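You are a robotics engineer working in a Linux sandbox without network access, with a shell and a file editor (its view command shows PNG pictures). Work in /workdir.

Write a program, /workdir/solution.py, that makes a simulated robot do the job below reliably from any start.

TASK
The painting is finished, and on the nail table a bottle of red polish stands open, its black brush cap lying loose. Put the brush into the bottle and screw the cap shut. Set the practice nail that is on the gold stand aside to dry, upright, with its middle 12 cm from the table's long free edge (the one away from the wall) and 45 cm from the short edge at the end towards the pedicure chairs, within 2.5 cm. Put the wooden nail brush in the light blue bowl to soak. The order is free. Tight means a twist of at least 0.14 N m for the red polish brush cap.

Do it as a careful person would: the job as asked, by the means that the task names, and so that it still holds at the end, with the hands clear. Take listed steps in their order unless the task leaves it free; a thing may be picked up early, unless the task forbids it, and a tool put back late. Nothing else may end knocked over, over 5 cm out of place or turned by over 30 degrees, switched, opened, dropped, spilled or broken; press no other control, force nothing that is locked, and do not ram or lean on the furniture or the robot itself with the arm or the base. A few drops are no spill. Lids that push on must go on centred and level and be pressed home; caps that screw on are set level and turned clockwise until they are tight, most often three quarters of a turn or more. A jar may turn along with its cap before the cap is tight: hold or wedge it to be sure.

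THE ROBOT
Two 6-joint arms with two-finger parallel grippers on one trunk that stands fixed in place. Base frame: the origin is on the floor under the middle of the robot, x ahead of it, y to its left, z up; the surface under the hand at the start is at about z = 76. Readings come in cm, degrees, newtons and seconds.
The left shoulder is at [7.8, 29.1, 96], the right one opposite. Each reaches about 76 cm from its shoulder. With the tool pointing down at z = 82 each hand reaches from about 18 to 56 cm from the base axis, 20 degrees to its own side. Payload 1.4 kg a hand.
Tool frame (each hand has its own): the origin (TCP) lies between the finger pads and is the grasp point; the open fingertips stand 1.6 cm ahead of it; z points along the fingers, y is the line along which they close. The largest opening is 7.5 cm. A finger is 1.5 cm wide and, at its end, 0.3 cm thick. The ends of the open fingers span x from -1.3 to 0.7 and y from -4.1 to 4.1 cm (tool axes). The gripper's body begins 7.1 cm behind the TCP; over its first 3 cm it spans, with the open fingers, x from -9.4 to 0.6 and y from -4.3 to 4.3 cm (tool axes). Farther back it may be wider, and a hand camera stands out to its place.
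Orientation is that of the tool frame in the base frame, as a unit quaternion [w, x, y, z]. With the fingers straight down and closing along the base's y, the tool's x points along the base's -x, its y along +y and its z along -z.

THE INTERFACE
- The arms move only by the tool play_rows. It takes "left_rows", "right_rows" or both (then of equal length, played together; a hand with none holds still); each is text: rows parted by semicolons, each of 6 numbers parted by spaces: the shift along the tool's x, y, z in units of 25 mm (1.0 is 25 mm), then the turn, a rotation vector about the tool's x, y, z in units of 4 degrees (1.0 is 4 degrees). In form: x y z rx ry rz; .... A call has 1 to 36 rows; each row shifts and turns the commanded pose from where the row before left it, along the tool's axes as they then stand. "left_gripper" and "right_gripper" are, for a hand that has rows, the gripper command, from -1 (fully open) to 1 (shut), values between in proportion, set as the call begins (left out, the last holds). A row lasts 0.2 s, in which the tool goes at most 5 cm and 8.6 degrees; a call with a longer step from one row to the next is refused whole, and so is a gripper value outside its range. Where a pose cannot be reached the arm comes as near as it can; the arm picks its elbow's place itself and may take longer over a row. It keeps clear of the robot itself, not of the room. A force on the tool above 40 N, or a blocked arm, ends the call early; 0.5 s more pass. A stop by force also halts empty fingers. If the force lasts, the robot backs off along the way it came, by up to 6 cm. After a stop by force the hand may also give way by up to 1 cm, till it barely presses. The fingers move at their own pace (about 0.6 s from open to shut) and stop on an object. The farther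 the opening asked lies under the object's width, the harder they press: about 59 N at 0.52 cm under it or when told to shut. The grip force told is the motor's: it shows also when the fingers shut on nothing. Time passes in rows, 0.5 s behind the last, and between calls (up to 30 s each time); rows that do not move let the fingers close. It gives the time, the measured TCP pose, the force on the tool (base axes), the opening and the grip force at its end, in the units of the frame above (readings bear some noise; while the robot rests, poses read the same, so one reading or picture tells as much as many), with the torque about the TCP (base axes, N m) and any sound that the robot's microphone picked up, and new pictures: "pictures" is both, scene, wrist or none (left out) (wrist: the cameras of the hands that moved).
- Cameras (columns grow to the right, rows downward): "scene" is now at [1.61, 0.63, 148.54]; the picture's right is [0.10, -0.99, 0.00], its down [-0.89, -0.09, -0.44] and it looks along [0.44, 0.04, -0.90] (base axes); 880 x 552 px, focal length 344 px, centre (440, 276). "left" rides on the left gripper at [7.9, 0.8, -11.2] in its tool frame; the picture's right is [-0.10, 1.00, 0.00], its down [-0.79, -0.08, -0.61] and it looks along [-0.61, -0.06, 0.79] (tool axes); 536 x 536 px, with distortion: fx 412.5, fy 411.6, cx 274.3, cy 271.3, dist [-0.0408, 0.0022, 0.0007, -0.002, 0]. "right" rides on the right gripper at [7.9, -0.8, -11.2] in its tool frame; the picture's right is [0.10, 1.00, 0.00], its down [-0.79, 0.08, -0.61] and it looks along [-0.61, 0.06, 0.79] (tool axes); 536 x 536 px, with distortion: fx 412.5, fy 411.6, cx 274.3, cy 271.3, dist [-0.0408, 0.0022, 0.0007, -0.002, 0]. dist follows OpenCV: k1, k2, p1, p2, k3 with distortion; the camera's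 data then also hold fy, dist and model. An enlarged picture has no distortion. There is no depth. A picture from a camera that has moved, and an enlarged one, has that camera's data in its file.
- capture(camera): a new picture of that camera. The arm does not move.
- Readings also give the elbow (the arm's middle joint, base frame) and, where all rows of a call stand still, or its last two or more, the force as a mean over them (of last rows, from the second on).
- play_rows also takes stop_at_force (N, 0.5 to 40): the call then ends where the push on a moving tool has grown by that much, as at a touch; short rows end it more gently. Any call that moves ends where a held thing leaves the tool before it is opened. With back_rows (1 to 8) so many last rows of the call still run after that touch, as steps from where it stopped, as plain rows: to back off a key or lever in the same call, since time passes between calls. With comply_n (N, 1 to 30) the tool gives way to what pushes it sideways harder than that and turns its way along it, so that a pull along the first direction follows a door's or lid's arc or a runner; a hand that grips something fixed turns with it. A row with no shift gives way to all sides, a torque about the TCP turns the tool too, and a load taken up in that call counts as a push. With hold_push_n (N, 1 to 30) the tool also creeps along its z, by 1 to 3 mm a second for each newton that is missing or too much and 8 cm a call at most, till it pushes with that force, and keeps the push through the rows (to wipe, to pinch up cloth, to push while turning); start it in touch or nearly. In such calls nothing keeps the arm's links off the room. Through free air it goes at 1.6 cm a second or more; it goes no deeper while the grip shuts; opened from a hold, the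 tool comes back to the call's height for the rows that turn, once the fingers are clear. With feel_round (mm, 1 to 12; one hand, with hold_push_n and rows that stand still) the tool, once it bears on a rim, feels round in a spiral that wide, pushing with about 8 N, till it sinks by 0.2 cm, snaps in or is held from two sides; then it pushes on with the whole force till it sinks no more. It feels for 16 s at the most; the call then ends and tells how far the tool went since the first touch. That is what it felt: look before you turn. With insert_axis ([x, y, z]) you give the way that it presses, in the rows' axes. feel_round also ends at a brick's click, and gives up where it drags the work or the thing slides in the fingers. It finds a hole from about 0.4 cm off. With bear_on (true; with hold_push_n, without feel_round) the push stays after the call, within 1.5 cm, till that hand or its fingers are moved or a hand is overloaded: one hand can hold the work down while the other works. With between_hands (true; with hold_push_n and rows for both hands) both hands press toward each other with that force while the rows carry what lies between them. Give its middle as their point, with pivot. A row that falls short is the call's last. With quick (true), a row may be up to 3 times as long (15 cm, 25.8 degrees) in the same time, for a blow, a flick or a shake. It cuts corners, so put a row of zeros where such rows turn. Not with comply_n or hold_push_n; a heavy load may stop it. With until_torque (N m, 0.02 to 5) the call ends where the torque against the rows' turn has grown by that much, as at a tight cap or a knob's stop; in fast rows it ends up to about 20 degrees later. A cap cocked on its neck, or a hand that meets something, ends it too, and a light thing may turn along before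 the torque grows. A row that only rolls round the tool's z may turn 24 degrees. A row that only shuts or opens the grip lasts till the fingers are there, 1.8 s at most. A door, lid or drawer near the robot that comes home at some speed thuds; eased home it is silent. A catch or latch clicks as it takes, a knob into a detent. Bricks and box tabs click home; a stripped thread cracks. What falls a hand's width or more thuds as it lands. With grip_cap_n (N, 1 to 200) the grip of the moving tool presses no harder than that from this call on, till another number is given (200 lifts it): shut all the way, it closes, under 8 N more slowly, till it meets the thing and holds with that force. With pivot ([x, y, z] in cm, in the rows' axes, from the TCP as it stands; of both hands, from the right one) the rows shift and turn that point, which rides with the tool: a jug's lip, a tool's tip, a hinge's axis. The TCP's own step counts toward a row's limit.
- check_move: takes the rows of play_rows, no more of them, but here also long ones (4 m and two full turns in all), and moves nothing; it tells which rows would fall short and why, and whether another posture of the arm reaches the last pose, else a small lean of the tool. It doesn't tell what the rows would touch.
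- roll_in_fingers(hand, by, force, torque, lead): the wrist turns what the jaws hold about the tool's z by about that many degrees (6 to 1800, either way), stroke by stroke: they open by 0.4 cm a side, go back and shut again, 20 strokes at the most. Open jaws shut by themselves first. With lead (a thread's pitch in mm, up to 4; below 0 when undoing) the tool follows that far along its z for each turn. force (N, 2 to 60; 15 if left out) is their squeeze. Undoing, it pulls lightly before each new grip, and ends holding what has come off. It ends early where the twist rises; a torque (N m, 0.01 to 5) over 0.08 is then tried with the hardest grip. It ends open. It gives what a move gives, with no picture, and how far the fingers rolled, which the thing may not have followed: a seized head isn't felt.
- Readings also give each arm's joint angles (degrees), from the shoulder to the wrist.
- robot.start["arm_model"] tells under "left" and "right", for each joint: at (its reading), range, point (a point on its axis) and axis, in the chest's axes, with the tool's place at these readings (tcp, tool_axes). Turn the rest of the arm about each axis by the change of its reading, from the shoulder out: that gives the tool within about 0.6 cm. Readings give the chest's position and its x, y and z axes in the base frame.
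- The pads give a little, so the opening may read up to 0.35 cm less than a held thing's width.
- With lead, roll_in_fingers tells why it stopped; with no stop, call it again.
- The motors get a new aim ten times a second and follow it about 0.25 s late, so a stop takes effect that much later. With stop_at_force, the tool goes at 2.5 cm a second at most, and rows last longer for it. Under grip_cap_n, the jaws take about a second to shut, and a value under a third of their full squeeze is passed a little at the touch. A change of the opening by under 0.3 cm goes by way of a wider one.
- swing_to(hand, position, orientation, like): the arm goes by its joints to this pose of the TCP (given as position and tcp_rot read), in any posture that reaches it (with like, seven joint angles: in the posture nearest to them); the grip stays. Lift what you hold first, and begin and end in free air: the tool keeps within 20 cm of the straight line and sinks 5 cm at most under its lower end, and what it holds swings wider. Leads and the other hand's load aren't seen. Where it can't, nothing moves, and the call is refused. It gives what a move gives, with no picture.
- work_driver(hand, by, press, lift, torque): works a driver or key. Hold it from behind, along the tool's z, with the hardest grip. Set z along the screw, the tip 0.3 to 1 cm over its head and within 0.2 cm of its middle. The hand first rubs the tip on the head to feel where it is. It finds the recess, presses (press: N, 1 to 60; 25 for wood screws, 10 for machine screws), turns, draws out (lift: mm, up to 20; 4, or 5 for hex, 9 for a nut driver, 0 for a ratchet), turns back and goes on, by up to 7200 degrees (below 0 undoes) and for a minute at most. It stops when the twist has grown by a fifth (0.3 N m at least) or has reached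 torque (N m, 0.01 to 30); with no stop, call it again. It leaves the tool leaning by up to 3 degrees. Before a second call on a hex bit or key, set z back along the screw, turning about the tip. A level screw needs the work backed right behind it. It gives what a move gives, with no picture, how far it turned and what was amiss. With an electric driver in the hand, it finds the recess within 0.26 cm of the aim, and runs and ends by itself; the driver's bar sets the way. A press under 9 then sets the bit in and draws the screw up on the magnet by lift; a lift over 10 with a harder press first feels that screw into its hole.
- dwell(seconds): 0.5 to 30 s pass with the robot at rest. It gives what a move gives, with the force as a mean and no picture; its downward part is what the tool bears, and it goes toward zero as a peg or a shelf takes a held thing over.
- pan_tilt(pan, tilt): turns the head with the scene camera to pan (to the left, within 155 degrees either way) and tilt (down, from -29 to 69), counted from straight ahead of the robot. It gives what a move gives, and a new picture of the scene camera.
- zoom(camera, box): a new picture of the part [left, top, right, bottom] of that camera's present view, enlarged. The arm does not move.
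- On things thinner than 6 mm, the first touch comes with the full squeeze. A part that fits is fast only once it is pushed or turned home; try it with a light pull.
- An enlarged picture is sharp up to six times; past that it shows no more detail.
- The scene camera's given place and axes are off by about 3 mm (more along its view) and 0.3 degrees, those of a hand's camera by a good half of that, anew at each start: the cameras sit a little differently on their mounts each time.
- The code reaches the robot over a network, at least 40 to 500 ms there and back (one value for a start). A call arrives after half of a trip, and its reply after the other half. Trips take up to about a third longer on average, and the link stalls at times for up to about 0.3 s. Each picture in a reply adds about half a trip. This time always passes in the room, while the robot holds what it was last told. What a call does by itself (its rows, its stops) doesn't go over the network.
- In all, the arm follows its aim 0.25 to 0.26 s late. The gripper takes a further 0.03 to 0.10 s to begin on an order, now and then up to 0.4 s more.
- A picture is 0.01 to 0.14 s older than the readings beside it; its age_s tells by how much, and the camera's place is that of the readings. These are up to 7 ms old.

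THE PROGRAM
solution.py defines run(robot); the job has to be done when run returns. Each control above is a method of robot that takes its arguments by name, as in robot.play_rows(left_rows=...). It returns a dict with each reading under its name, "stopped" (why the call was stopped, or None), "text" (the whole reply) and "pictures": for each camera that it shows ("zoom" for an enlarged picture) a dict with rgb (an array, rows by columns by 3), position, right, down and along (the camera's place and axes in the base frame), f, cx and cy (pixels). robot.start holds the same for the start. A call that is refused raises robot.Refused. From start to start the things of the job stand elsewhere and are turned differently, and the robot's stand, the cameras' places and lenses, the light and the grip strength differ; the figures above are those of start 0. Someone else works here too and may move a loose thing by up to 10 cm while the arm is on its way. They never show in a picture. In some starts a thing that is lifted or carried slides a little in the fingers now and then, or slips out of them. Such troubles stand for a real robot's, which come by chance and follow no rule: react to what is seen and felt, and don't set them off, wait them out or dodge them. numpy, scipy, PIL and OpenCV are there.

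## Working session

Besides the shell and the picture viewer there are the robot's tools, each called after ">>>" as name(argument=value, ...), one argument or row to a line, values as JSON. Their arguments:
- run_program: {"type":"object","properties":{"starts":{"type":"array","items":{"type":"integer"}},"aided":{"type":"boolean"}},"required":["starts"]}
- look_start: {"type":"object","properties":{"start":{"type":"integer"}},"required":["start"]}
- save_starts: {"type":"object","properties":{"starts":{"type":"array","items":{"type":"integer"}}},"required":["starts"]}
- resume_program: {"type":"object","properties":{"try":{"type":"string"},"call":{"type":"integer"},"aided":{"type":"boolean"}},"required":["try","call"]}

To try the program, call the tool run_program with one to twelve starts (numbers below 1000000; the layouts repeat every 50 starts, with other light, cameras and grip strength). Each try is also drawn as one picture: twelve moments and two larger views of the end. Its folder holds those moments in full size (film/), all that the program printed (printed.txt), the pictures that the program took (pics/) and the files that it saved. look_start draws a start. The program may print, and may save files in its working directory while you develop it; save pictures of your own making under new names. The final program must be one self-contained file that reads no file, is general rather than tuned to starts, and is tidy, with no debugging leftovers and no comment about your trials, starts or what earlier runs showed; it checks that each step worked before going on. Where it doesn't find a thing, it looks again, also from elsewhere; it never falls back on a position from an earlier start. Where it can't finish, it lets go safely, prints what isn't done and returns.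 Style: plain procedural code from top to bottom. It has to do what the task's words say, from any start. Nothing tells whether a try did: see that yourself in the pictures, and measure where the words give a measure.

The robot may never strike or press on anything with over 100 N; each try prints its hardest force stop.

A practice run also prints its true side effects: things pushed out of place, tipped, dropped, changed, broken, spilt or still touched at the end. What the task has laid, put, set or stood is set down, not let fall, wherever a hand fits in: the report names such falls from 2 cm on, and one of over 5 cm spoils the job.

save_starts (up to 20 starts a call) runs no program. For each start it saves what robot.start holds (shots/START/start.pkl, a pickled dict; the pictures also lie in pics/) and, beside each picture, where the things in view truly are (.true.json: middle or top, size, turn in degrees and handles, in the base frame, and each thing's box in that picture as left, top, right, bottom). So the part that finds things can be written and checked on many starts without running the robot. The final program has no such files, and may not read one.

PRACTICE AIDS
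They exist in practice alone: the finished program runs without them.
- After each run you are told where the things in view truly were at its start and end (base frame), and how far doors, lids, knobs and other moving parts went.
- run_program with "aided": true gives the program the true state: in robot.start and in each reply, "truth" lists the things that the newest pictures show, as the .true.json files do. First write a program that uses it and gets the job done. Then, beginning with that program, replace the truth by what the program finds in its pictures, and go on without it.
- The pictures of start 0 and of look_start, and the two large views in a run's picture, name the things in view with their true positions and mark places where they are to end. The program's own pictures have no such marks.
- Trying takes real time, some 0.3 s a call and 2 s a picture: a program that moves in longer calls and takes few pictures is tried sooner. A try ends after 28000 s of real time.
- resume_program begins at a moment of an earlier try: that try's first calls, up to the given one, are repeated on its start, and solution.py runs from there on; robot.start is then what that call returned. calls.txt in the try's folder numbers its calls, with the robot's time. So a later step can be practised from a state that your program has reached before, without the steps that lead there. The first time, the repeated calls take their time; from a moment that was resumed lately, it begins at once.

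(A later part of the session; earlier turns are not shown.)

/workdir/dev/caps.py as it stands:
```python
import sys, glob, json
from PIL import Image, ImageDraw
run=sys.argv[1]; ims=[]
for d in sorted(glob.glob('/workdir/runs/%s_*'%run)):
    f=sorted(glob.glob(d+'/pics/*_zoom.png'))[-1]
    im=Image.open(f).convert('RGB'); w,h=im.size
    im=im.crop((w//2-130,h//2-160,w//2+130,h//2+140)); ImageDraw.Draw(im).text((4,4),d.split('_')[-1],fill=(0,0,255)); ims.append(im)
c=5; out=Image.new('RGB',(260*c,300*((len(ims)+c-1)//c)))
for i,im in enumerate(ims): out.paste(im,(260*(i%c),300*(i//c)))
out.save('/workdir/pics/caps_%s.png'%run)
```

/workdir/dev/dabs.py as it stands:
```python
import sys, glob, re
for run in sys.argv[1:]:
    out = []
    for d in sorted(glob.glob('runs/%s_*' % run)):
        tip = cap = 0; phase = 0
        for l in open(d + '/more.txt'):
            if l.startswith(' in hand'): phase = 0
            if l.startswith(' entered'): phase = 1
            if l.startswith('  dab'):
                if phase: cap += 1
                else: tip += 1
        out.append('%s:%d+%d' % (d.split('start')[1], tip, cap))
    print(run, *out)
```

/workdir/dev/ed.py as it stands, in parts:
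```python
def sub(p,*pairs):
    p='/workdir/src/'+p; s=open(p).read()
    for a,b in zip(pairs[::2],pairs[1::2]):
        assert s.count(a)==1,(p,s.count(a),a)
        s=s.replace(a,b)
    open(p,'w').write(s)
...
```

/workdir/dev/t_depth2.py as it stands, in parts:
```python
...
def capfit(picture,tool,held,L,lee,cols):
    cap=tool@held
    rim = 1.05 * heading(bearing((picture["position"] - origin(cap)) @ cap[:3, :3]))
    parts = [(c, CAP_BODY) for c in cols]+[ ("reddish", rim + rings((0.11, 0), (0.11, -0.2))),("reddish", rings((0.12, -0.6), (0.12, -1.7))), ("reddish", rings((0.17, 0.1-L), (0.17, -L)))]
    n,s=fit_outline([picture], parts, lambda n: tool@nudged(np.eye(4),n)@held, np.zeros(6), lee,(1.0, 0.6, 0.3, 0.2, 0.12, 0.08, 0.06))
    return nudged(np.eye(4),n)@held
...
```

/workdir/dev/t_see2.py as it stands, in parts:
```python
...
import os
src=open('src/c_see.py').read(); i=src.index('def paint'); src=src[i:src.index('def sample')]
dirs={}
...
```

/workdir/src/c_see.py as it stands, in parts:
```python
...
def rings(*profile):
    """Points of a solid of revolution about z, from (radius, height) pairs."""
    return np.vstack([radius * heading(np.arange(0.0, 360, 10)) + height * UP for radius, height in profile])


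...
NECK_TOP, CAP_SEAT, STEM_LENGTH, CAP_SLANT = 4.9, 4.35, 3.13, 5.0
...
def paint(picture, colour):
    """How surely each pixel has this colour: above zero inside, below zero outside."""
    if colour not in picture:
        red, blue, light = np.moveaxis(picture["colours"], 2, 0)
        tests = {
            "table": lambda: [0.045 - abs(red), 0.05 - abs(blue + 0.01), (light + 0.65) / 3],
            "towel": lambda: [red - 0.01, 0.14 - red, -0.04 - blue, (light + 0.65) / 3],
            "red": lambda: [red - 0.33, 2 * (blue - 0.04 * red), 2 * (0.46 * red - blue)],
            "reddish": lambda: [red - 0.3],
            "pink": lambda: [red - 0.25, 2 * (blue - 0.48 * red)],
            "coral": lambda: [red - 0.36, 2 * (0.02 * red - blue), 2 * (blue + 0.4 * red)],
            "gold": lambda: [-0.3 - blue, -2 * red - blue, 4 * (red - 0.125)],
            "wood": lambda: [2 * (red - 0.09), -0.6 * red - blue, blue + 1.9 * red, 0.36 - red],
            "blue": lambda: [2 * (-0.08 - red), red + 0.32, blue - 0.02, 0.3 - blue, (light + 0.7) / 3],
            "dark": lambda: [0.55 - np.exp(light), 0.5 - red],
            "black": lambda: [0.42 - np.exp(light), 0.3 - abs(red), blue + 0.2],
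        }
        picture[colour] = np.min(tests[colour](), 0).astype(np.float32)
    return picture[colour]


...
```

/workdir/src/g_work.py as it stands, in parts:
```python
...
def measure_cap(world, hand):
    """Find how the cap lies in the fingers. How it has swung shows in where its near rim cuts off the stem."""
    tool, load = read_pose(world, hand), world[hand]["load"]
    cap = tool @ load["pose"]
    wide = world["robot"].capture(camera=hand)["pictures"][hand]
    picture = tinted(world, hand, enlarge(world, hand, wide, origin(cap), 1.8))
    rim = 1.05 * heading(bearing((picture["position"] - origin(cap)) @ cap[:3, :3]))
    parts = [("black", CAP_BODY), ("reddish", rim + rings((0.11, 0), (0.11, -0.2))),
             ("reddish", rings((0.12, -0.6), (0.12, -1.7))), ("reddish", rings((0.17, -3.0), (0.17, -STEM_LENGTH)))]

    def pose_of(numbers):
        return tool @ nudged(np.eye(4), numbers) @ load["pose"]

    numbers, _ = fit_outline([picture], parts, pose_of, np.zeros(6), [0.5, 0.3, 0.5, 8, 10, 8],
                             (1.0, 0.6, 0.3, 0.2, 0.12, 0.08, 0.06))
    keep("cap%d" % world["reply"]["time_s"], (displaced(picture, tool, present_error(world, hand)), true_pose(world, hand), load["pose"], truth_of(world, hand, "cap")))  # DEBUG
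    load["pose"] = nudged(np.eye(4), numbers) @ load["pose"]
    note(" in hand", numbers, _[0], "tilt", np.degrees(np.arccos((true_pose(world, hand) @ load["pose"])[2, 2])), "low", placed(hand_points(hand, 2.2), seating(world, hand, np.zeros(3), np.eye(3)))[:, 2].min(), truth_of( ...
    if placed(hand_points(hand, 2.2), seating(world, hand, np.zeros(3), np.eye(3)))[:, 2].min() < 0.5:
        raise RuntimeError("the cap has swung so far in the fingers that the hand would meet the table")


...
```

```bash
cd /workdir; grep -n "STEM_LENGTH" src/*.py; python3 - <<'E'
exec(open('/workdir/dev/ed.py').read())
sub('c_see.py','''            "reddish": lambda: [red - 0.3],
''','''            "reddish": lambda: [red - 0.3],
            "deep red": lambda: [red - 0.55, 2 * (blue - 0.04 * red)],
''')
sub('g_work.py','''             ("reddish", rings((0.12, -0.6), (0.12, -1.7))), ("reddish", rings((0.17, -3.0), (0.17, -STEM_LENGTH)))]''',
'''             ("deep red", rings((0.12, -0.6), (0.12, -1.7))), ("deep red", rings((0.12, -1.8), (0.17, -STEM_LENGTH)))]''')
E
python3 - <<'E'
s=open('/workdir/dev/t_depth2.py').read()
s=s.replace('''("reddish", rings((0.12, -0.6), (0.12, -1.7))), ("reddish", rings((0.17, 0.1-L), (0.17, -L)))]''','''("deep red", rings((0.12, -0.6), (0.12, -1.7))), ("deep red", rings((0.12, -1.8), (0.17, -L)))]''')
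import re
s=re.sub(r"CV=.*","CV=[(L,[.5,.3,.5,8,10,8],['black']) for L in (3.06,3.08,3.1,3.13)]",s)
s=re.sub(r"PV=.*","PV=[([.3,.3,.3],.6)]",s)
open('/workdir/dev/t_depth3.py','w').write(s)
E
cat dev/load.py; dev/mk.sh; python3 dev/t_depth3.py 066; ls runs | tail -50 | tr '\n' ' '
```

```text
src/c_see.py:14:NECK_TOP, CAP_SEAT, STEM_LENGTH, CAP_SLANT = 4.9, 4.35, 3.13, 5.0
src/c_see.py:19:CAP_BRISTLES = rings((0.15, -1.8), (0.25, -2.75), (0.2, -STEM_LENGTH))
src/g_work.py:130:TIP_RIM = CAP_RIM + STEM_LENGTH  # and this far over it the brush's tip does
src/g_work.py:147:             ("reddish", rings((0.12, -0.6), (0.12, -1.7))), ("reddish", rings((0.17, -3.0), (0.17, -STEM_LENGTH)))]
import glob
for _f_ in ['src/a_head.py','src/dbg.py']+sorted(glob.glob('src/[b-z]_*.py')): exec(compile(open(_f_).read(),_f_,'exec'))
np.set_printoptions(linewidth=200,suppress=True,precision=2)
def note(*a,level=1):
    if level<=LEVEL: print(*[_f(x) for x in a])
(3.06, [0.5, 0.3, 0.5, 8, 10, 8], ['black']) tilt err [-0.27  0.08] [1.18 0.47]
    ([0.3, 0.3, 0.3], 0.6) outlook [-0.02 -0.06  0.05] [0.19 0.12 0.12] entered [-0.03 -0.01  0.04] [0.2  0.06 0.09]
(3.08, [0.5, 0.3, 0.5, 8, 10, 8], ['black']) tilt err [-0.29  0.01] [1.05 0.5 ]
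    ([0.3, 0.3, 0.3], 0.6) outlook [-0.02 -0.06  0.05] [0.17 0.12 0.12] entered [-0.03 -0.    0.04] [0.19 0.06 0.09]
(3.1, [0.5, 0.3, 0.5, 8, 10, 8], ['black']) tilt err [-0.26  0.02] [0.96 0.55]
    ([0.3, 0.3, 0.3], 0.6) outlook [-0.02 -0.06  0.05] [0.15 0.12 0.12] entered [-0.03 -0.    0.04] [0.17 0.06 0.09]
(3.13, [0.5, 0.3, 0.5, 8, 10, 8], ['black']) tilt err [-0.41  0.25] [0.74 0.68]
    ([0.3, 0.3, 0.3], 0.6) outlook [-0.06 -0.06  0.05] [0.15 0.12 0.12] entered [-0.07 -0.01  0.03] [0.16 0.06 0.09]
056_start2021 056_start2022 056_start2023 057_start1049 057_start2004 057_start2011 057_start2012 057_start2013 057_start2014 057_start2019 057_start2023 058_start1049 058_start2013 058_start2014 058_start2023 059_start1049 059_start2004 059_start2011 059_start2012 059_start2013 059_start2014 059_start2019 059_start2023 060_start2024 060_start2025 060_start2026 060_start2027 060_start2028 060_start2029 060_start2030 060_start2031 060_start2032 060_start2033 060_start2034 060_start2035 061_start2025 062_start2025 063_start2025 064_start2025 065_start2025 066_start1049 066_start2011 066_start2012 066_start2014 066_start2023 066_start2025 066_start2026 066_start2028 066_start2030 066_start2035 
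```

```bash
cd /workdir; sed -i 's/4.9, 4.35, 3.13, 5.0/4.9, 4.35, 3.1, 5.0/' src/c_see.py; dev/mk.sh; python3 -c "import solution"; cat dev/sm.sh dev/final.sh
```

```text
#!/bin/bash
cd /workdir; for d in runs/$1*; do echo "== ${d#runs/} dabs $(grep -c '  dab' $d/more.txt) sights $(grep -c ' sight' $d/more.txt) stages $(grep -c '^survey' $d/more.txt) free twist max $(grep '^ stroke' $d/more.txt | awk '$2<325' | sed 's/.*\[//; s/\]//' | tr ' ' '\n' | sort -g | tail -1)"; grep -E "SETBACK|firm|room|${2:-XXX}" $d/log.txt | cut -c1-150; done
#!/bin/bash
cd /workdir; cat src/a_head.py $(ls src/[b-z]_*.py) | grep -v '# DEBUG' > solution.py; python3 -m py_compile solution.py
awk 'length > 120 {print FILENAME": "FNR": "length}' solution.py
```

>>> run_program(
  starts=[2036,2037,2038,2039,2040,2041,2042,2043,2044,2045,2046,2047],
)

```text
start 2036: the program ran to its end; ended at 555 s after 342 calls; force stops 0; side effects: none; picture: runs/067_start2036/film.png
truly, at the start (base frame, cm): red polish middle [43.1, 5.5, 78.4], turned 100.0 degrees; practice nail on the gold stand middle [63.9, 2.7, 77.3], turned 179.0 degrees; nail table top [65.8, 12.7, 76.0], turned 45.0 degrees; nail brush middle [36.8, 18.6, 77.7], turned 128.0 degrees; soak bowl middle [63.2, -23.5, 78.8], turned -139.0 degrees; pink polish brush cap middle [56.6, 14.1, 80.2], turned -45.0 degrees; pink polish middle [56.6, 14.1, 78.4], turned -45.0 degrees; red polish brush cap middle [53.3, -3.4, 77.1], turned 45.0 degrees; nail lamp key middle [53.7, 39.6, 85.9], slid to -0.0 (shut 0.0, open 0.2); coral polish brush cap middle [65.8, 13.4, 80.2], turned -25.0 degrees; coral polish middle [65.8, 13.4, 78.4], turned -25.0 degrees; nail lamp middle [56.6, 42.4, 80.8], turned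 45.0 degrees
truly, at the end (base frame, cm): red polish middle [44.2, 6.3, 78.4], turned 93.0 degrees; practice nail on the gold stand middle [29.0, 13.3, 77.3], turned -113.0 degrees; nail table top [65.8, 12.7, 76.0], turned 45.0 degrees; nail brush middle [63.3, -23.4, 79.3], turned 156.0 degrees; soak bowl middle [63.2, -23.5, 78.8], turned -139.0 degrees
truly, parts that move: nail lamp key slides from 0 (shut) to 2 (open) mm: -0 at the start, -0 to -0 on the way, -0 at the end; massage lotion pump slides from 0 (shut) to 13 (open) mm: -0 at the start, -0 to -0 on the way, -0 at the end; dial turns from 0 (shut) to 355 (open) degrees: 0 at the start, 0 to 0 on the way, 0 at the end
The cap is tight after 370 degrees, at 0.55 N m.
All three jobs are done.

start 2037: the program ran to its end; ended at 524 s after 355 calls; force stops 0; side effects: none; picture: runs/067_start2037/film.png
truly, at the start (base frame, cm): red polish middle [41.5, 12.3, 78.4], turned -103.0 degrees; practice nail on the gold stand middle [51.8, -2.6, 77.3], turned 80.0 degrees; nail table top [65.5, -7.5, 76.0], turned 0.0 degrees; nail brush middle [58.7, 27.0, 77.7], turned 107.0 degrees; soak bowl middle [40.4, -20.5, 78.8], turned -61.0 degrees; red polish brush cap middle [45.3, -10.1, 77.1], turned 0.0 degrees; pink polish brush cap middle [60.0, 0.0, 80.2], turned -90.0 degrees; pink polish middle [60.0, 0.0, 78.4], turned -90.0 degrees; practice nail on the grey stand middle [59.7, -23.5, 77.3], turned 0.0 degrees
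truly, at the end (base frame, cm): red polish middle [41.4, 12.9, 78.4], turned -104.0 degrees; practice nail on the gold stand middle [40.2, 20.0, 77.3], turned 10.0 degrees; nail table top [65.5, -7.5, 76.0], turned 0.0 degrees; nail brush middle [40.3, -20.4, 79.4], turned 146.0 degrees; soak bowl middle [40.4, -20.5, 78.8], turned -61.0 degrees
truly, parts that move: nail lamp key slides from 0 (shut) to 2 (open) mm: -0 at the start, -0 to -0 on the way, -0 at the end; massage lotion pump slides from 0 (shut) to 13 (open) mm: -0 at the start, -0 to -0 on the way, -0 at the end
The cap is tight after 367 degrees, at 0.67 N m.
Setback in setting the practice nail aside: the stand is not where it was seen.
All three jobs are done.

start 2038: the program ran to its end; ended at 708 s after 381 calls; force stops 0; side effects: none; picture: runs/067_start2038/film.png
truly, at the start (base frame, cm): red polish middle [52.8, 7.0, 78.4], turned -28.0 degrees; practice nail on the gold stand middle [55.3, -7.4, 77.3], turned -97.0 degrees; nail table top [65.5, -7.5, 76.0], turned 0.0 degrees; nail brush middle [53.1, 15.3, 77.7], turned -143.0 degrees; soak bowl middle [41.3, -31.4, 78.8], turned -12.0 degrees; red polish brush cap middle [45.3, -10.1, 77.1], turned 0.0 degrees; pink polish brush cap middle [60.0, 0.0, 80.2], turned -90.0 degrees; practice nail on the grey stand middle [59.7, -23.5, 77.3], turned 0.0 degrees; pink polish middle [60.0, 0.0, 78.4], turned -90.0 degrees; coral polish brush cap middle [66.0, -7.0, 80.2], turned -70.0 degrees; coral polish middle [66.0, -7.0, 78.4], turned -70.0 degrees
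truly, at the end (base frame, cm): red polish middle [53.3, 7.1, 78.4], turned -29.0 degrees; practice nail on the gold stand middle [39.9, 20.7, 77.3], turned -80.0 degrees; nail table top [65.5, -7.5, 76.0], turned 0.0 degrees; nail brush middle [41.3, -31.4, 79.4], turned 11.0 degrees; soak bowl middle [41.3, -31.4, 78.8], turned -12.0 degrees
truly, parts that move: nail lamp key slides from 0 (shut) to 2 (open) mm: -0 at the start, -0 to -0 on the way, -0 at the end
The cap is tight after 365 degrees, at 0.59 N m.
All three jobs are done.

start 2039: the program ran to its end; ended at 553 s after 370 calls; force stops 0; side effects: none; picture: runs/067_start2039/film.png
truly, at the start (base frame, cm): red polish middle [57.2, 8.5, 78.4], turned -136.0 degrees; practice nail on the gold stand middle [56.1, -17.1, 77.3], turned 66.0 degrees; nail table top [60.5, -7.5, 76.0], turned 0.0 degrees; nail brush middle [42.7, 18.6, 77.7], turned 103.0 degrees; soak bowl middle [34.2, -21.4, 78.8], turned -124.0 degrees; red polish brush cap middle [40.3, -10.1, 77.1], turned 0.0 degrees; pink polish brush cap middle [55.0, 0.0, 80.2], turned -90.0 degrees; practice nail on the grey stand middle [54.7, -23.5, 77.3], turned 0.0 degrees; pink polish middle [55.0, 0.0, 78.4], turned -90.0 degrees; coral polish brush cap middle [61.0, -7.0, 80.2], turned -70.0 degrees; practice nail on the black stand middle [55.9, -31.0, 77.3], turned 0.0 degrees; coral polish middle [61.0, -7.0, 78.4], turned -70.0 degrees; practice nail on the green stand middle [65.0, -20.0, 77.3], turned 0.0 degrees
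truly, at the end (base frame, cm): red polish middle [58.0, 8.2, 78.4], turned -128.0 degrees; practice nail on the gold stand middle [35.2, 19.9, 77.3], turned 50.0 degrees; nail table top [60.5, -7.5, 76.0], turned 0.0 degrees; nail brush middle [34.4, -21.3, 79.4], turned 154.0 degrees; soak bowl middle [34.2, -21.4, 78.8], turned -124.0 degrees
truly, parts that move: nail lamp key slides from 0 (shut) to 2 (open) mm: -0 at the start, -0 to -0 on the way, -0 at the end
The cap is tight after 385 degrees, at 0.62 N m.
Setback in putting the nail brush in the bowl: the brush is no longer where it was.
All three jobs are done.

start 2040: the program ran to its end; ended at 536 s after 328 calls; force stops 0; side effects: none; picture: runs/067_start2040/film.png
truly, at the start (base frame, cm): red polish middle [37.8, 14.5, 78.4], turned -40.0 degrees; practice nail on the gold stand middle [56.2, -12.1, 77.3], turned 87.0 degrees; nail table top [65.5, -7.5, 76.0], turned 0.0 degrees; nail brush middle [53.8, 12.9, 77.7], turned 178.0 degrees; soak bowl middle [42.5, -30.5, 78.8], turned -145.0 degrees; red polish brush cap middle [45.3, -10.1, 77.1], turned 0.0 degrees; pink polish brush cap middle [60.0, 0.0, 80.2], turned -90.0 degrees; practice nail on the grey stand middle [59.7, -23.5, 77.3], turned 0.0 degrees; pink polish middle [60.0, 0.0, 78.4], turned -90.0 degrees; coral polish brush cap middle [66.0, -7.0, 80.2], turned -70.0 degrees; coral polish middle [66.0, -7.0, 78.4], turned -70.0 degrees; practice nail on the black stand middle [60.9, -31.0, 77.3], turned 0.0 degrees
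truly, at the end (base frame, cm): red polish middle [38.3, 15.1, 78.4], turned -41.0 degrees; practice nail on the gold stand middle [39.9, 20.0, 77.3], turned 43.0 degrees; nail table top [65.5, -7.5, 76.0], turned 0.0 degrees; nail brush middle [42.6, -30.6, 79.4], turned -151.0 degrees; soak bowl middle [42.5, -30.5, 78.8], turned -145.0 degrees
truly, parts that move: nail lamp key slides from 0 (shut) to 2 (open) mm: -0 at the start, -0 to -0 on the way, -0 at the end
The cap is tight after 370 degrees, at 0.60 N m.
All three jobs are done.

start 2041: the program ran to its end; ended at 476 s after 293 calls; force stops 0; side effects: none; picture: runs/067_start2041/film.png
truly, at the start (base frame, cm): red polish middle [39.8, 9.4, 78.4], turned 3.0 degrees; practice nail on the gold stand middle [63.8, -8.2, 77.3], turned -162.0 degrees; nail table top [65.5, -2.5, 76.0], turned 0.0 degrees; nail brush middle [58.6, 21.6, 77.7], turned -138.0 degrees; soak bowl middle [37.7, -19.6, 78.8], turned -68.0 degrees; red polish brush cap middle [45.3, -5.1, 77.1], turned 0.0 degrees; pink polish brush cap middle [60.0, 5.0, 80.2], turned -90.0 degrees; pink polish middle [60.0, 5.0, 78.4], turned -90.0 degrees; practice nail on the grey stand middle [59.7, -18.5, 77.3], turned 0.0 degrees; coral polish brush cap middle [66.0, -2.0, 80.2], turned -70.0 degrees
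truly, at the end (base frame, cm): red polish middle [40.0, 8.7, 78.4], turned 6.0 degrees; practice nail on the gold stand middle [40.4, 24.5, 77.3], turned -155.0 degrees; nail table top [65.5, -2.5, 76.0], turned 0.0 degrees; nail brush middle [37.8, -19.8, 79.4], turned 140.0 degrees; soak bowl middle [37.7, -19.6, 78.8], turned -68.0 degrees
truly, parts that move: nail lamp key slides from 0 (shut) to 2 (open) mm: -0 at the start, -0 to -0 on the way, -0 at the end
The cap is tight after 375 degrees, at 0.58 N m.
All three jobs are done.

start 2042: the program ran to its end; ended at 622 s after 325 calls; force stops 0; side effects: none; picture: runs/067_start2042/film.png
truly, at the start (base frame, cm): red polish middle [47.0, -3.3, 78.4], turned -128.0 degrees; practice nail on the gold stand middle [63.9, -3.7, 77.3], turned 41.0 degrees; nail table top [65.8, 5.6, 76.0], turned 45.0 degrees; nail brush middle [44.7, 25.9, 77.7], turned -49.0 degrees; soak bowl middle [59.7, -30.1, 78.8], turned -90.0 degrees; red polish brush cap middle [53.3, -10.5, 77.1], turned 45.0 degrees; pink polish brush cap middle [56.6, 7.1, 80.2], turned -45.0 degrees; pink polish middle [56.6, 7.1, 78.4], turned -45.0 degrees; nail lamp key middle [53.7, 32.5, 85.9], slid to -0.0 (shut 0.0, open 0.2); coral polish brush cap middle [65.8, 6.3, 80.2], turned -25.0 degrees; yellow hand towel middle [28.7, 47.3, 76.3], its own corners [[28.3, 25.8, 76.3], [48.7, 45.4, 76.3], [29.5, 66.8, 76.3], [9.1, 47.2, 76.3]], 100% lying open
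truly, at the end (base frame, cm): red polish middle [48.1, -3.4, 78.4], turned -137.0 degrees; practice nail on the gold stand middle [28.1, 6.9, 77.3], turned 85.0 degrees; nail table top [65.8, 5.6, 76.0], turned 45.0 degrees; nail brush middle [59.9, -30.2, 79.4], turned 162.0 degrees; soak bowl middle [59.7, -30.1, 78.8], turned -90.0 degrees
truly, parts that move: nail lamp key slides from 0 (shut) to 2 (open) mm: -0 at the start, -0 to -0 on the way, -0 at the end; dial turns from 0 (shut) to 355 (open) degrees: 0 at the start, 0 to 0 on the way, 0 at the end; massage lotion pump slides from 0 (shut) to 13 (open) mm: -0 at the start, -0 to -0 on the way, -0 at the end
The cap is tight after 375 degrees, at 0.67 N m.
All three jobs are done.

start 2043: the program ran to its end; ended at 596 s after 411 calls; force stops 0; side effects: none; picture: runs/067_start2043/film.png
truly, at the start (base frame, cm): red polish middle [42.5, 6.3, 78.4], turned 13.0 degrees; practice nail on the gold stand middle [65.3, -13.2, 77.3], turned 169.0 degrees; nail table top [70.5, -7.5, 76.0], turned 0.0 degrees; nail brush middle [57.0, 20.2, 77.7], turned 127.0 degrees; soak bowl middle [41.4, -26.3, 78.8], turned 71.0 degrees; red polish brush cap middle [50.3, -10.1, 77.1], turned 0.0 degrees; pink polish brush cap middle [65.0, 0.0, 80.2], turned -90.0 degrees; practice nail on the grey stand middle [64.7, -23.5, 77.3], turned 0.0 degrees; pink polish middle [65.0, 0.0, 78.4], turned -90.0 degrees
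truly, at the end (base frame, cm): red polish middle [44.0, 7.7, 78.4], turned -2.0 degrees; practice nail on the gold stand middle [45.0, 20.0, 77.3], turned -174.0 degrees; nail table top [70.5, -7.5, 76.0], turned 0.0 degrees; nail brush middle [41.4, -26.3, 79.4], turned -170.0 degrees; soak bowl middle [41.4, -26.3, 78.8], turned 71.0 degrees
truly, parts that move: nail lamp key slides from 0 (shut) to 2 (open) mm: -0 at the start, -0 to -0 on the way, -0 at the end
Setback in screwing the red polish shut: the right arm stopped short (stopped in row 3 (right hand): the held thing left the tool).
The cap is tight after 450 degrees, at 0.58 N m.
Setback in setting the practice nail aside: the right arm stopped short (stopped in row 19 (right hand): the held thing left the tool).
All three jobs are done.

start 2044: the program ran to its end; ended at 658 s after 381 calls; force stops 0; side effects: none; picture: runs/067_start2044/film.png
truly, at the start (base frame, cm): red polish middle [38.0, 7.2, 78.4], turned 11.0 degrees; practice nail on the gold stand middle [49.8, 4.3, 77.3], turned 91.0 degrees; nail table top [60.5, -2.5, 76.0], turned 0.0 degrees; nail brush middle [49.1, 21.9, 77.7], turned -71.0 degrees; soak bowl middle [34.0, -10.4, 78.8], turned 90.0 degrees; red polish brush cap middle [40.9, -6.0, 77.1], turned 16.0 degrees; pink polish brush cap middle [55.0, 5.0, 80.2], turned -90.0 degrees; pink polish middle [55.0, 5.0, 78.4], turned -90.0 degrees; coral polish brush cap middle [61.0, -2.0, 80.2], turned -70.0 degrees; practice nail on the grey stand middle [54.7, -18.5, 77.3], turned 0.0 degrees; nail lamp key middle [71.0, 25.0, 85.9], slid to -0.0 (shut 0.0, open 0.2); coral polish middle [61.0, -2.0, 78.4], turned -70.0 degrees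; practice nail on the black stand middle [55.9, -26.0, 77.3], turned 0.0 degrees
truly, at the end (base frame, cm): red polish middle [38.8, 6.9, 78.4], turned 8.0 degrees; practice nail on the gold stand middle [35.3, 24.8, 77.3], turned 122.0 degrees; nail table top [60.5, -2.5, 76.0], turned 0.0 degrees; nail brush middle [31.0, -12.3, 79.3], turned -105.0 degrees; soak bowl middle [31.2, -12.4, 78.8], turned 90.0 degrees
truly, parts that move: nail lamp key slides from 0 (shut) to 2 (open) mm: -0 at the start, -0 to -0 on the way, -0 at the end; sanitiser spray trigger turns from 0 (shut) to 20 (open) degrees: -0 at the start, -0 to -0 on the way, -0 at the end
The cap is tight after 385 degrees, at 0.64 N m.
All three jobs are done.

start 2045: the program ran to its end; ended at 480 s after 289 calls; force stops 0; side effects: none; picture: runs/067_start2045/film.png
truly, at the start (base frame, cm): red polish middle [37.1, 1.6, 78.4], turned -31.0 degrees; practice nail on the gold stand middle [48.9, -9.9, 77.3], turned 40.0 degrees; nail table top [60.5, -12.5, 76.0], turned 0.0 degrees; nail brush middle [49.0, 3.5, 77.7], turned 59.0 degrees; soak bowl middle [39.9, -25.6, 78.8], turned 42.0 degrees; red polish brush cap middle [40.3, -15.1, 77.1], turned 0.0 degrees; pink polish brush cap middle [55.0, -5.0, 80.2], turned -90.0 degrees; pink polish middle [55.0, -5.0, 78.4], turned -90.0 degrees; coral polish brush cap middle [61.0, -12.0, 80.2], turned -70.0 degrees; coral polish middle [61.0, -12.0, 78.4], turned -70.0 degrees; practice nail on the black stand middle [55.9, -36.0, 77.3], turned 0.0 degrees; practice nail on the green stand middle [65.0, -25.0, 77.3], turned 0.0 degrees
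truly, at the end (base frame, cm): red polish middle [37.5, 1.9, 78.4], turned -32.0 degrees; practice nail on the gold stand middle [34.8, 15.1, 77.3], turned 67.0 degrees; nail table top [60.5, -12.5, 76.0], turned 0.0 degrees; nail brush middle [39.8, -25.6, 79.4], turned 57.0 degrees; soak bowl middle [39.9, -25.6, 78.8], turned 42.0 degrees
truly, parts that move: nail lamp key slides from 0 (shut) to 2 (open) mm: -0 at the start, -0 to -0 on the way, -0 at the end
The cap is tight after 370 degrees, at 0.69 N m.
All three jobs are done.

start 2046: the program ran to its end; ended at 585 s after 391 calls; force stops 0; side effects: none; picture: runs/067_start2046/film.png
truly, at the start (base frame, cm): red polish middle [66.4, 1.5, 78.4], turned -103.0 degrees; practice nail on the gold stand middle [57.9, -7.9, 77.3], turned -39.0 degrees; nail table top [70.5, -12.5, 76.0], turned 0.0 degrees; nail brush middle [57.4, 13.0, 77.7], turned 85.0 degrees; soak bowl middle [42.7, -32.5, 78.8], turned 96.0 degrees; red polish brush cap middle [50.3, -15.1, 77.1], turned 0.0 degrees; pink polish brush cap middle [65.0, -5.0, 80.2], turned -90.0 degrees; pink polish middle [65.0, -5.0, 78.4], turned -90.0 degrees; practice nail on the grey stand middle [64.7, -28.5, 77.3], turned 0.0 degrees
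truly, at the end (base frame, cm): red polish middle [66.8, 0.8, 78.4], turned -97.0 degrees; practice nail on the gold stand middle [45.4, 14.8, 77.3], turned -11.0 degrees; nail table top [70.5, -12.5, 76.0], turned 0.0 degrees; nail brush middle [42.7, -32.5, 79.4], turned -48.0 degrees; soak bowl middle [42.7, -32.5, 78.8], turned 96.0 degrees
truly, parts that move: nail lamp key slides from 0 (shut) to 2 (open) mm: -0 at the start, -0 to -0 on the way, -0 at the end
The cap is tight after 365 degrees, at 0.61 N m.
Setback in screwing the red polish shut: neither hand can bring the capped bottle to its place.
All three jobs are done.

start 2047: the program ran to its end; ended at 683 s after 404 calls; force stops 0; side effects: none; picture: runs/067_start2047/film.png
truly, at the start (base frame, cm): red polish middle [58.9, 9.0, 78.4], turned -98.0 degrees; practice nail on the gold stand middle [60.2, -3.5, 77.3], turned 31.0 degrees; nail table top [70.5, -2.5, 76.0], turned 0.0 degrees; nail brush middle [59.0, 21.7, 77.7], turned -77.0 degrees; soak bowl middle [43.1, -16.1, 78.8], turned 137.0 degrees; red polish brush cap middle [50.3, -5.1, 77.1], turned 0.0 degrees; pink polish brush cap middle [65.0, 5.0, 80.2], turned -90.0 degrees; pink polish middle [65.0, 5.0, 78.4], turned -90.0 degrees
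truly, at the end (base frame, cm): red polish middle [60.3, 8.4, 78.4], turned -84.0 degrees; practice nail on the gold stand middle [44.6, 25.3, 77.3], turned 52.0 degrees; nail table top [70.5, -2.5, 76.0], turned 0.0 degrees; nail brush middle [44.1, -25.4, 79.4], turned 7.0 degrees; soak bowl middle [44.1, -25.5, 78.8], turned 138.0 degrees
truly, parts that move: nail lamp key slides from 0 (shut) to 2 (open) mm: -0 at the start, -0 to -0 on the way, -0 at the end
Setback in screwing the red polish shut: the bowl is no longer where it was.
The cap is tight after 365 degrees, at 0.77 N m.
All three jobs are done.
```

```bash
cd /workdir; dev/sm.sh 067; python3 dev/dabs.py 067; grep -h "in hand" runs/067*/more.txt | cut -c1-150; python3 dev/caps.py 067
```

```text
== 067_start2036 dabs 10 sights 4 stages 7 free twist max 0.1
 firm 370.00 [0. 0.27 0.28 0.28 0.55] None None
== 067_start2037 dabs 18 sights 5 stages 7 free twist max 0.08
 firm 367.50 [0.02 0.29 0.51 0.67] None None
SETBACK 473.20 the stand is not where it was seen
== 067_start2038 dabs 5 sights 3 stages 9 free twist max 0.09
 firm 365.00 [0. 0.53 0.59] None None
== 067_start2039 dabs 5 sights 3 stages 9 free twist max 0.08
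 firm 385.00 [0. 0.24 0.23 0.17 0.14 0.12 0.24 0.27 0.45 0.49 0.62] None None
SETBACK 453.90 the brush is no longer where it was
== 067_start2040 dabs 5 sights 3 stages 7 free twist max 0.09
 firm 370.00 [0.01 0.22 0.25 0.43 0.6] None None
== 067_start2041 dabs 4 sights 3 stages 6 free twist max 0.11
 firm 375.00 [0. 0.19 0.26 0.28 0.23 0.26 0.58] None None
== 067_start2042 dabs 3 sights 3 stages 7 free twist max 0.1
 firm 375.00 [0. 0.23 0.29 0.28 0.28 0.41 0.67] None None
== 067_start2043 dabs 4 sights 4 stages 9 free twist max 0.11
SETBACK 366.30 the right arm stopped short (stopped in row 3 (right hand): the held thing left the tool)
 firm 450.00 [0. 0.24 0.25 0.39 0.58] None None
SETBACK 549.90 the right arm stopped short (stopped in row 19 (right hand): the held thing left the tool)
== 067_start2044 dabs 20 sights 4 stages 7 free twist max 0.12
 room bottle [1.85 3.2 0.] 1.58 50.80
 room bottle [0. 3.7 0.] 1.58 48.73
 room bowl [-3.2 1.85 0.] 1.58 4.13
 room bowl [-3.7 0. 0.] 1.58 3.96
 room bowl [-3.2 -1.85 0.] 1.58 3.75
 firm 385.00 [0. 0.18 0.21 0.22 0.28 0.26 0.3 0.33 0.44 0.49 0.64] None None
== 067_start2045 dabs 2 sights 3 stages 6 free twist max 0.11
 firm 370.00 [0.03 0.24 0.25 0.49 0.69] None None
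== 067_start2046 dabs 7 sights 4 stages 10 free twist max 0.1
 firm 365.00 [0.01 0.38 0.61] None None
SETBACK 419.20 neither hand can bring the capped bottle to its place
== 067_start2047 dabs 9 sights 4 stages 10 free twist max 0.09
SETBACK 85.40 the bowl is no longer where it was
 firm 365.00 [0.01 0.49 0.77] None None
067 2036:3+7 2037:2+16 2038:2+3 2039:3+2 2040:1+4 2041:1+3 2042:1+2 2043:2+2 2044:5+15 2045:1+1 2046:1+6 2047:2+7
 in hand [-0.04 0.1 -0.19 -0.57 -1.58 -0.47] [0.55 0.73 0.84 0.44] tilt 93.71 low 2.26 None
 in hand [0.01 -0.04 -0.05 0.72 -0.11 -0.18] [0.58 0.75 0.83 0.58] tilt 0.93 low 2.26 None
 in hand [0.06 0.19 -0.18 -1.2 -1.29 0.7] [0.58 0.73 0.86 0.42] tilt 93.93 low 2.28 None
 in hand [0.04 -0.12 -0.04 0.63 0.19 0.21] [0.61 0.72 0.86 0.58] tilt 0.39 low 2.25 None
 in hand [-0.1 0.03 -0.08 0.78 -0.7 -1.31] [0.53 0.72 0.84 0.91] tilt 94.53 low 1.99 None
 in hand [0.04 -0.02 -0.02 -0.03 -0.19 0.35] [0.59 0.73 0.84 0.94] tilt 0.22 low 2.07 None
 in hand [-0.02 0.07 0.02 -0.61 -0.75 0.36] [0.41 0.73 0.86 0.56] tilt 94.52 low 2.17 None
 in hand [0.06 -0.11 0.06 0.4 0.54 -0.17] [0.64 0.75 0.86 0.7] tilt 1.17 low 2.12 None
 in hand [-0.06 -0.06 -0.04 0.63 -1.1 -0.71] [0.45 0.73 0.86 0.47] tilt 94.00 low 2.17 None
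 in hand [0.1 -0.25 -0.09 0.74 0.38 0.9] [0.64 0.73 0.83 0.92] tilt 0.89 low 2.14 None
 in hand [-0.11 0.08 -0.14 -0.97 -1.1 -0.14] [0.58 0.66 0.83 0.66] tilt 93.96 low 2.10 None
 in hand [0.14 -0.12 0.01 0.86 0.33 -0.46] [0.45 0.75 0.86 0.67] tilt 0.80 low 2.15 None
 in hand [0.05 0.01 -0.08 -0.75 0.01 0.73] [0.53 0.73 0.86 0.45] tilt 95.07 low 1.97 None
 in hand [0.16 0.12 0.01 -0.56 -0.01 0.23] [0.61 0.73 0.84 0.38] tilt 0.64 low 2.09 None
 in hand [-0.18 -0.11 -0.04 1.13 -0.53 -0.24] [0.41 0.77 0.86 0.92] tilt 94.89 low 1.93 None
 in hand [-0.03 0.05 0.05 -0.19 0.05 0.09] [0.52 0.73 0.86 0.8] tilt 0.36 low 1.92 None
 in hand [-0.24 0.09 -0.15 -0.12 -1.08 0.14] [0.52 0.73 0.88 0.78] tilt 94.22 low 1.99 None
 in hand [-0.05 -0.04 -0.03 -0.04 -0.35 0.03] [0.52 0.73 0.84 0.69] tilt 0.74 low 2.01 None
 in hand [-0.09 -0.15 -0.1 1.57 -0.41 -1.28] [0.5 0.73 0.84 0.66] tilt 94.36 low 1.91 None
 in hand [0.02 0.13 -0.01 -0.63 -0.01 -0.08] [0.59 0.73 0.8 0.94] tilt 0.53 low 1.93 None
 in hand [0.06 0.01 -0.1 0.07 -0.96 0.09] [0.67 0.73 0.84 0.36] tilt 94.08 low 2.24 None
 in hand [-0.02 -0.24 0.06 0.76 0.23 0.14] [0.61 0.73 0.83 0.48] tilt 0.28 low 2.19 None
 in hand [-0.11 -0.18 0.04 -0.23 -1.68 0.93] [0.42 0.61 0.84 0.58] tilt 94.27 low 2.31 None
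 in hand [-0.19 0.14 0.01 -1.23 0.43 -0.76] [0.59 0.5 0.8 0.45] tilt 0.73 low 2.05 None
```

View /workdir/pics/caps_067.png

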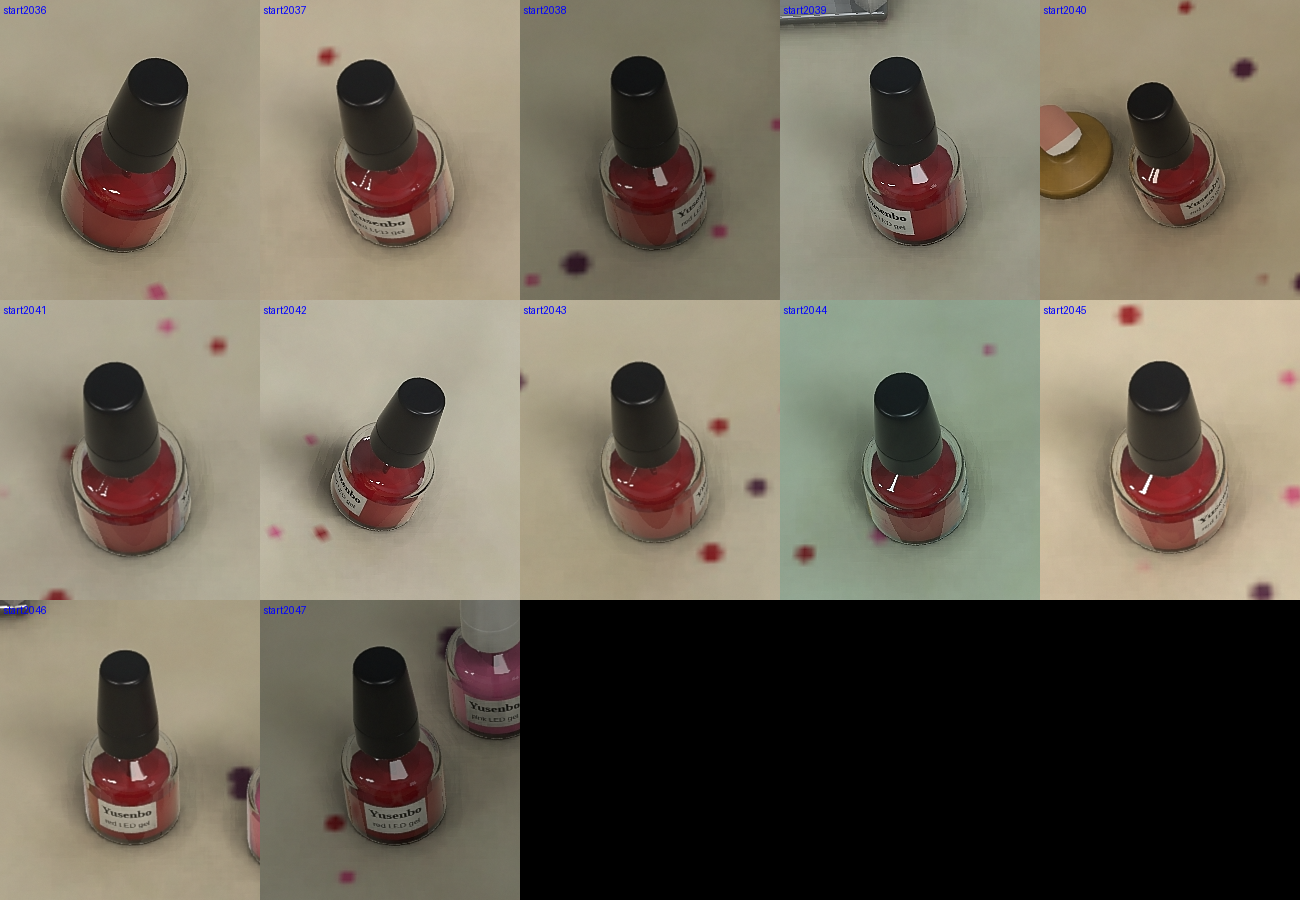

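```bash
cd /workdir; python3 dev/dabs.py 059 060 066 067; cat dev/dabs.py; cat src/dbg.py; for s in 2037 2044; do grep -E "  dab| sight| entered| pushed" runs/067_start$s/more.txt | cut -c1-150; done
```

```text
059 1049:3+1 2004:1+3 2011:1+1 2012:1+4 2013:1+1 2014:1+2 2019:1+1 2023:1+2
060 2024:1+7 2025:4+11 2026:1+8 2027:1+5 2028:1+12 2029:2+4 2030:1+6 2031:1+1 2032:1+1 2033:1+1 2034:3+4 2035:1+10
066 1049:3+9 2011:8+5 2012:1+12 2014:3+7 2023:1+1 2025:1+1 2026:1+2 2028:1+2 2030:1+1 2035:5+10
067 2036:3+7 2037:2+16 2038:2+3 2039:3+2 2040:1+4 2041:1+3 2042:1+2 2043:2+2 2044:5+15 2045:1+1 2046:1+6 2047:2+7
import sys, glob, re
for run in sys.argv[1:]:
    out = []
    for d in sorted(glob.glob('runs/%s_*' % run)):
        tip = cap = 0; phase = 0
        for l in open(d + '/more.txt'):
            if l.startswith(' in hand'): phase = 0
            if l.startswith(' entered'): phase = 1
            if l.startswith('  dab'):
                if phase: cap += 1
                else: tip += 1
        out.append('%s:%d+%d' % (d.split('start')[1], tip, cap))
    print(run, *out)
import pickle, time
LEVEL = 1
def _f(a):
    if isinstance(a, np.ndarray): return np.array2string(a, precision=2, suppress_small=True, max_line_width=300, separator=' ').replace('  ', ' ').replace('  ', ' ').replace('[ ', '[').replace(' ]', ']')
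    if isinstance(a, (float, np.floating)): return '%.2f' % a
    return str(a)
def note(*a, level=1):
    with open('log.txt' if level <= LEVEL else 'more.txt', 'a') as f: f.write(' '.join(_f(x) for x in a) + '\n')
    if level <= LEVEL: note(*a, level=9)
def _slim(o):
    if isinstance(o, dict): return {k: _slim(v) for k, v in o.items() if k != 'robot' and not (isinstance(v, np.ndarray) and v.dtype == np.float32 and v.ndim == 2)}
    if isinstance(o, tuple): return tuple(_slim(v) for v in o)
    if isinstance(o, np.ndarray) and o.dtype == np.float32: return o.astype(np.float16)
    return o
def keep(name, obj):
    pickle.dump(_slim(obj), open(name + '.pkl', 'wb'))
def trace(world, hand, touching, path):
    with open('trace.txt', 'a') as f: f.write(' '.join('%.3f' % v for v in [SIDE[hand], touching, bool(world[hand].get('load')), abs(path[-1] - path[0]).max(), *read_joints(world, hand), *world[hand]['aim'], *world[hand]['drag']]) + '\n')
def save_world(world):
    keep('world%03d' % world['reply']['time_s'], world)
NM={'bottle':'red polish','cap':'red polish brush cap','stand':'practice nail on the gold stand','brush':'nail brush','bowl':'soak bowl'}
def truth_of(world, hand, *names):
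    if 'truth' not in world['robot'].start: return None
    t = {x['name']: x for x in world['robot'].capture(camera=hand).get('truth', [])}
    return [(*t[NM[n]]['centre'], t[NM[n]]['yaw'], t[NM[n]]['tilt']) if NM[n] in t else None for n in names]
def state(world, h, tag, start):
    r = world['reply']; p = true_pose(world, h); o = truth_of(world, h, 'bottle', 'cap')
    rel = wrap(o[1][3] - o[0][3]) if o and None not in o else None
    tilt = np.degrees((p[:3, :3] @ start[:3, :3].T)[:2, 2])
    note(' ', tag, origin(p) - origin(start), tilt.round(1), np.array(r[h + '_contact_force']), r[h + '_ft_torque'][2], 'w', r[h + '_grip_width'], o and o[0], o and o[1] and o[1][2], 'rel', rel, level=2); world['rel'] = (rel, o and o[0], o and o[1] and o[1][2])


def miss_of(world, hand, pose):
    o = truth_of(world, hand, 'cap', 'bottle')
    if not o or None in o: return o
    d = np.array(o[0][:3]) - o[1][:3]
    return 'true depth %.2f side %.2f z %.1f tilts %s %s at %s %s' % (d @ heading(bearing(pose[:3, 2])), d[:2] @ pose[:2, 1], o[0][2], o[0][4], o[1][4], *o[1][:2])
 sight [0.04 0.19 -0.] [0.7] [-5.57 -0.37 8.43]
  dab 0 [0. 0.] [0.01 0.09 4.2] [0.23 0.39 3.71] None
  dab 1 [-0.05 -0.03] [-0.08 -0.19 3.85] [-0.07 -0.09 2.53] None
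 entered [-0.03 0.05 0.07]
 sight [0.01 -0.08 -0.01] [0.64] [-0.5 0. 7.27]
  dab 0 [0. 0.] [0.03 0.14 0.99] [0.32 0.16 0.52] None
  dab 1 [0. 0.] [0.07 0.02 0.92] [0.16 0.18 0.55] None
  dab 2 [-0.05 0.] [-0.07 -0.24 0.62] [0.02 -0.09 0.6] None
  dab 3 [-0.05 0.] [0.02 0.15 1.15] [0.06 0.14 0.54] None
  dab 4 [-0.07 0.] [-0.06 -0.12 0.91] [0.06 0.08 0.6] None
 entered [-0.03 0.11 -0.26]
 sight [0.08 0.08 0.16] [0.52] [-0.58 -0.1 6.76]
  dab 0 [0. 0.] [-0. 0.13 0.94] [0.32 0.15 0.49] None
  dab 1 [-0.03 0.] [0.06 -0.11 0.85] [0.07 0.03 0.48] None
  dab 2 [-0.1 0.] [0.03 0.07 0.86] [0.01 0.06 0.49] None
  dab 3 [-0.12 -0.03] [-0.18 -0.04 0.9] [-0.07 0.12 0.46] None
  dab 4 [-0.1 -0.1] [-0.31 -0.1 0.54] [-0.21 -0.03 0.45] None
  dab 5 [0.22 -0.03] [0.2 0.13 0.96] [0.31 0.12 0.45] None
  dab 6 [-0.07 -0.1] [-0.05 -0.29 0.62] [0.05 -0.15 0.46] None
  dab 7 [0.2 -0.05] [0.06 -0.05 0.78] [0.16 0.01 0.49] None
  dab 8 [-0.07 -0.07] [-0.07 -0.31 0.52] [0.04 -0.16 0.46] None
  dab 9 [-0.1 -0.07] [-0.09 -0.02 0.88] [-0.01 -0.03 0.47] None
 entered [0.06 0.13 -0.14]
 sight [0.03 -0. 0.07] [0.55] [-0.44 0.01 6.98]
  dab 0 [0. 0.] [0.08 0.34 1.2] [0.02 0.07 -0.13] None
 pushed [0.26 0.35 0.76] None
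 sight [-0.27 -0.01 0.08] [0.64] [1.33 -4.98 9.23]
 sight [0.08 0.12 0.12] [0.52] [1.82 -5.47 7.94]
  dab 0 [0. 0.] [0.04 0.03 3.99] [0.19 0.26 3.56] None
  dab 1 [0.03 -0.12] [0.07 -0.22 3.84] [0.19 -0.09 3.6] None
  dab 2 [-0.1 0.1] [-0.19 0.14 4.02] [-0.14 0.2 3.55] None
  dab 3 [-0.05 -0.12] [0.04 -0.16 3.93] [0.15 -0.1 3.56] None
  dab 4 [-0.1 0.4] [-0.15 0.41 3.89] [-0.15 0.38 2.32] None
 entered [0.04 0.07 0.21]
 sight [0.19 0.2 0.03] [0.66] [0.03 -0.52 7.04]
  dab 0 [0. 0.] [-0.09 0.02 0.93] [0.04 0.21 0.4] None
  dab 1 [0.03 -0.07] [0.08 -0.04 0.92] [0.16 0.09 0.43] None
  dab 2 [0. -0.1] [0.06 -0.09 0.79] [0.08 0.04 0.44] None
  dab 3 [-0.03 -0.12] [0.07 -0.17 0.76] [0.21 -0.1 0.5] None
  dab 4 [-0.07 -0.05] [-0.01 -0.12 0.75] [0.01 0.03 0.42] None
 entered [0.14 0.04 -0.15]
 sight [0.02 0.03 0.08] [0.64] [0.31 -0.38 6.63]
  dab 0 [0. 0.] [0.09 0.17 1.06] [0.09 0.2 0.34] None
  dab 1 [0. -0.03] [-0.11 -0.09 0.74] [-0.03 -0.07 0.38] None
  dab 2 [-0.03 0.07] [0.11 0.16 0.81] [0.15 0.22 0.46] None
  dab 3 [-0.03 0.07] [0.05 0.18 0.68] [0.14 0.14 0.38] None
  dab 4 [-0.05 0.07] [-0.1 0.02 0.76] [-0.12 0.11 0.39] None
  dab 5 [0.07 -0.05] [0.05 -0.08 0.72] [0.15 -0.04 0.42] None
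  dab 6 [0.05 -0.2] [-0.1 -0.34 0.48] [-0.05 -0.22 0.42] None
  dab 7 [0.07 -0.2] [0.22 -0.27 0.73] [0.21 -0.19 0.46] None
  dab 8 [-0.07 0.2] [-0.01 0.26 0.93] [0.05 0.41 0.38] None
  dab 9 [-0.1 0.2] [-0.2 0.12 0.74] [-0.22 0.24 -0.2] None
 pushed [0.2 0.1 0.68] None
 sight [-0.11 -0.1 -0.09] [0.59] [-4.6 2.73 8.92]
```

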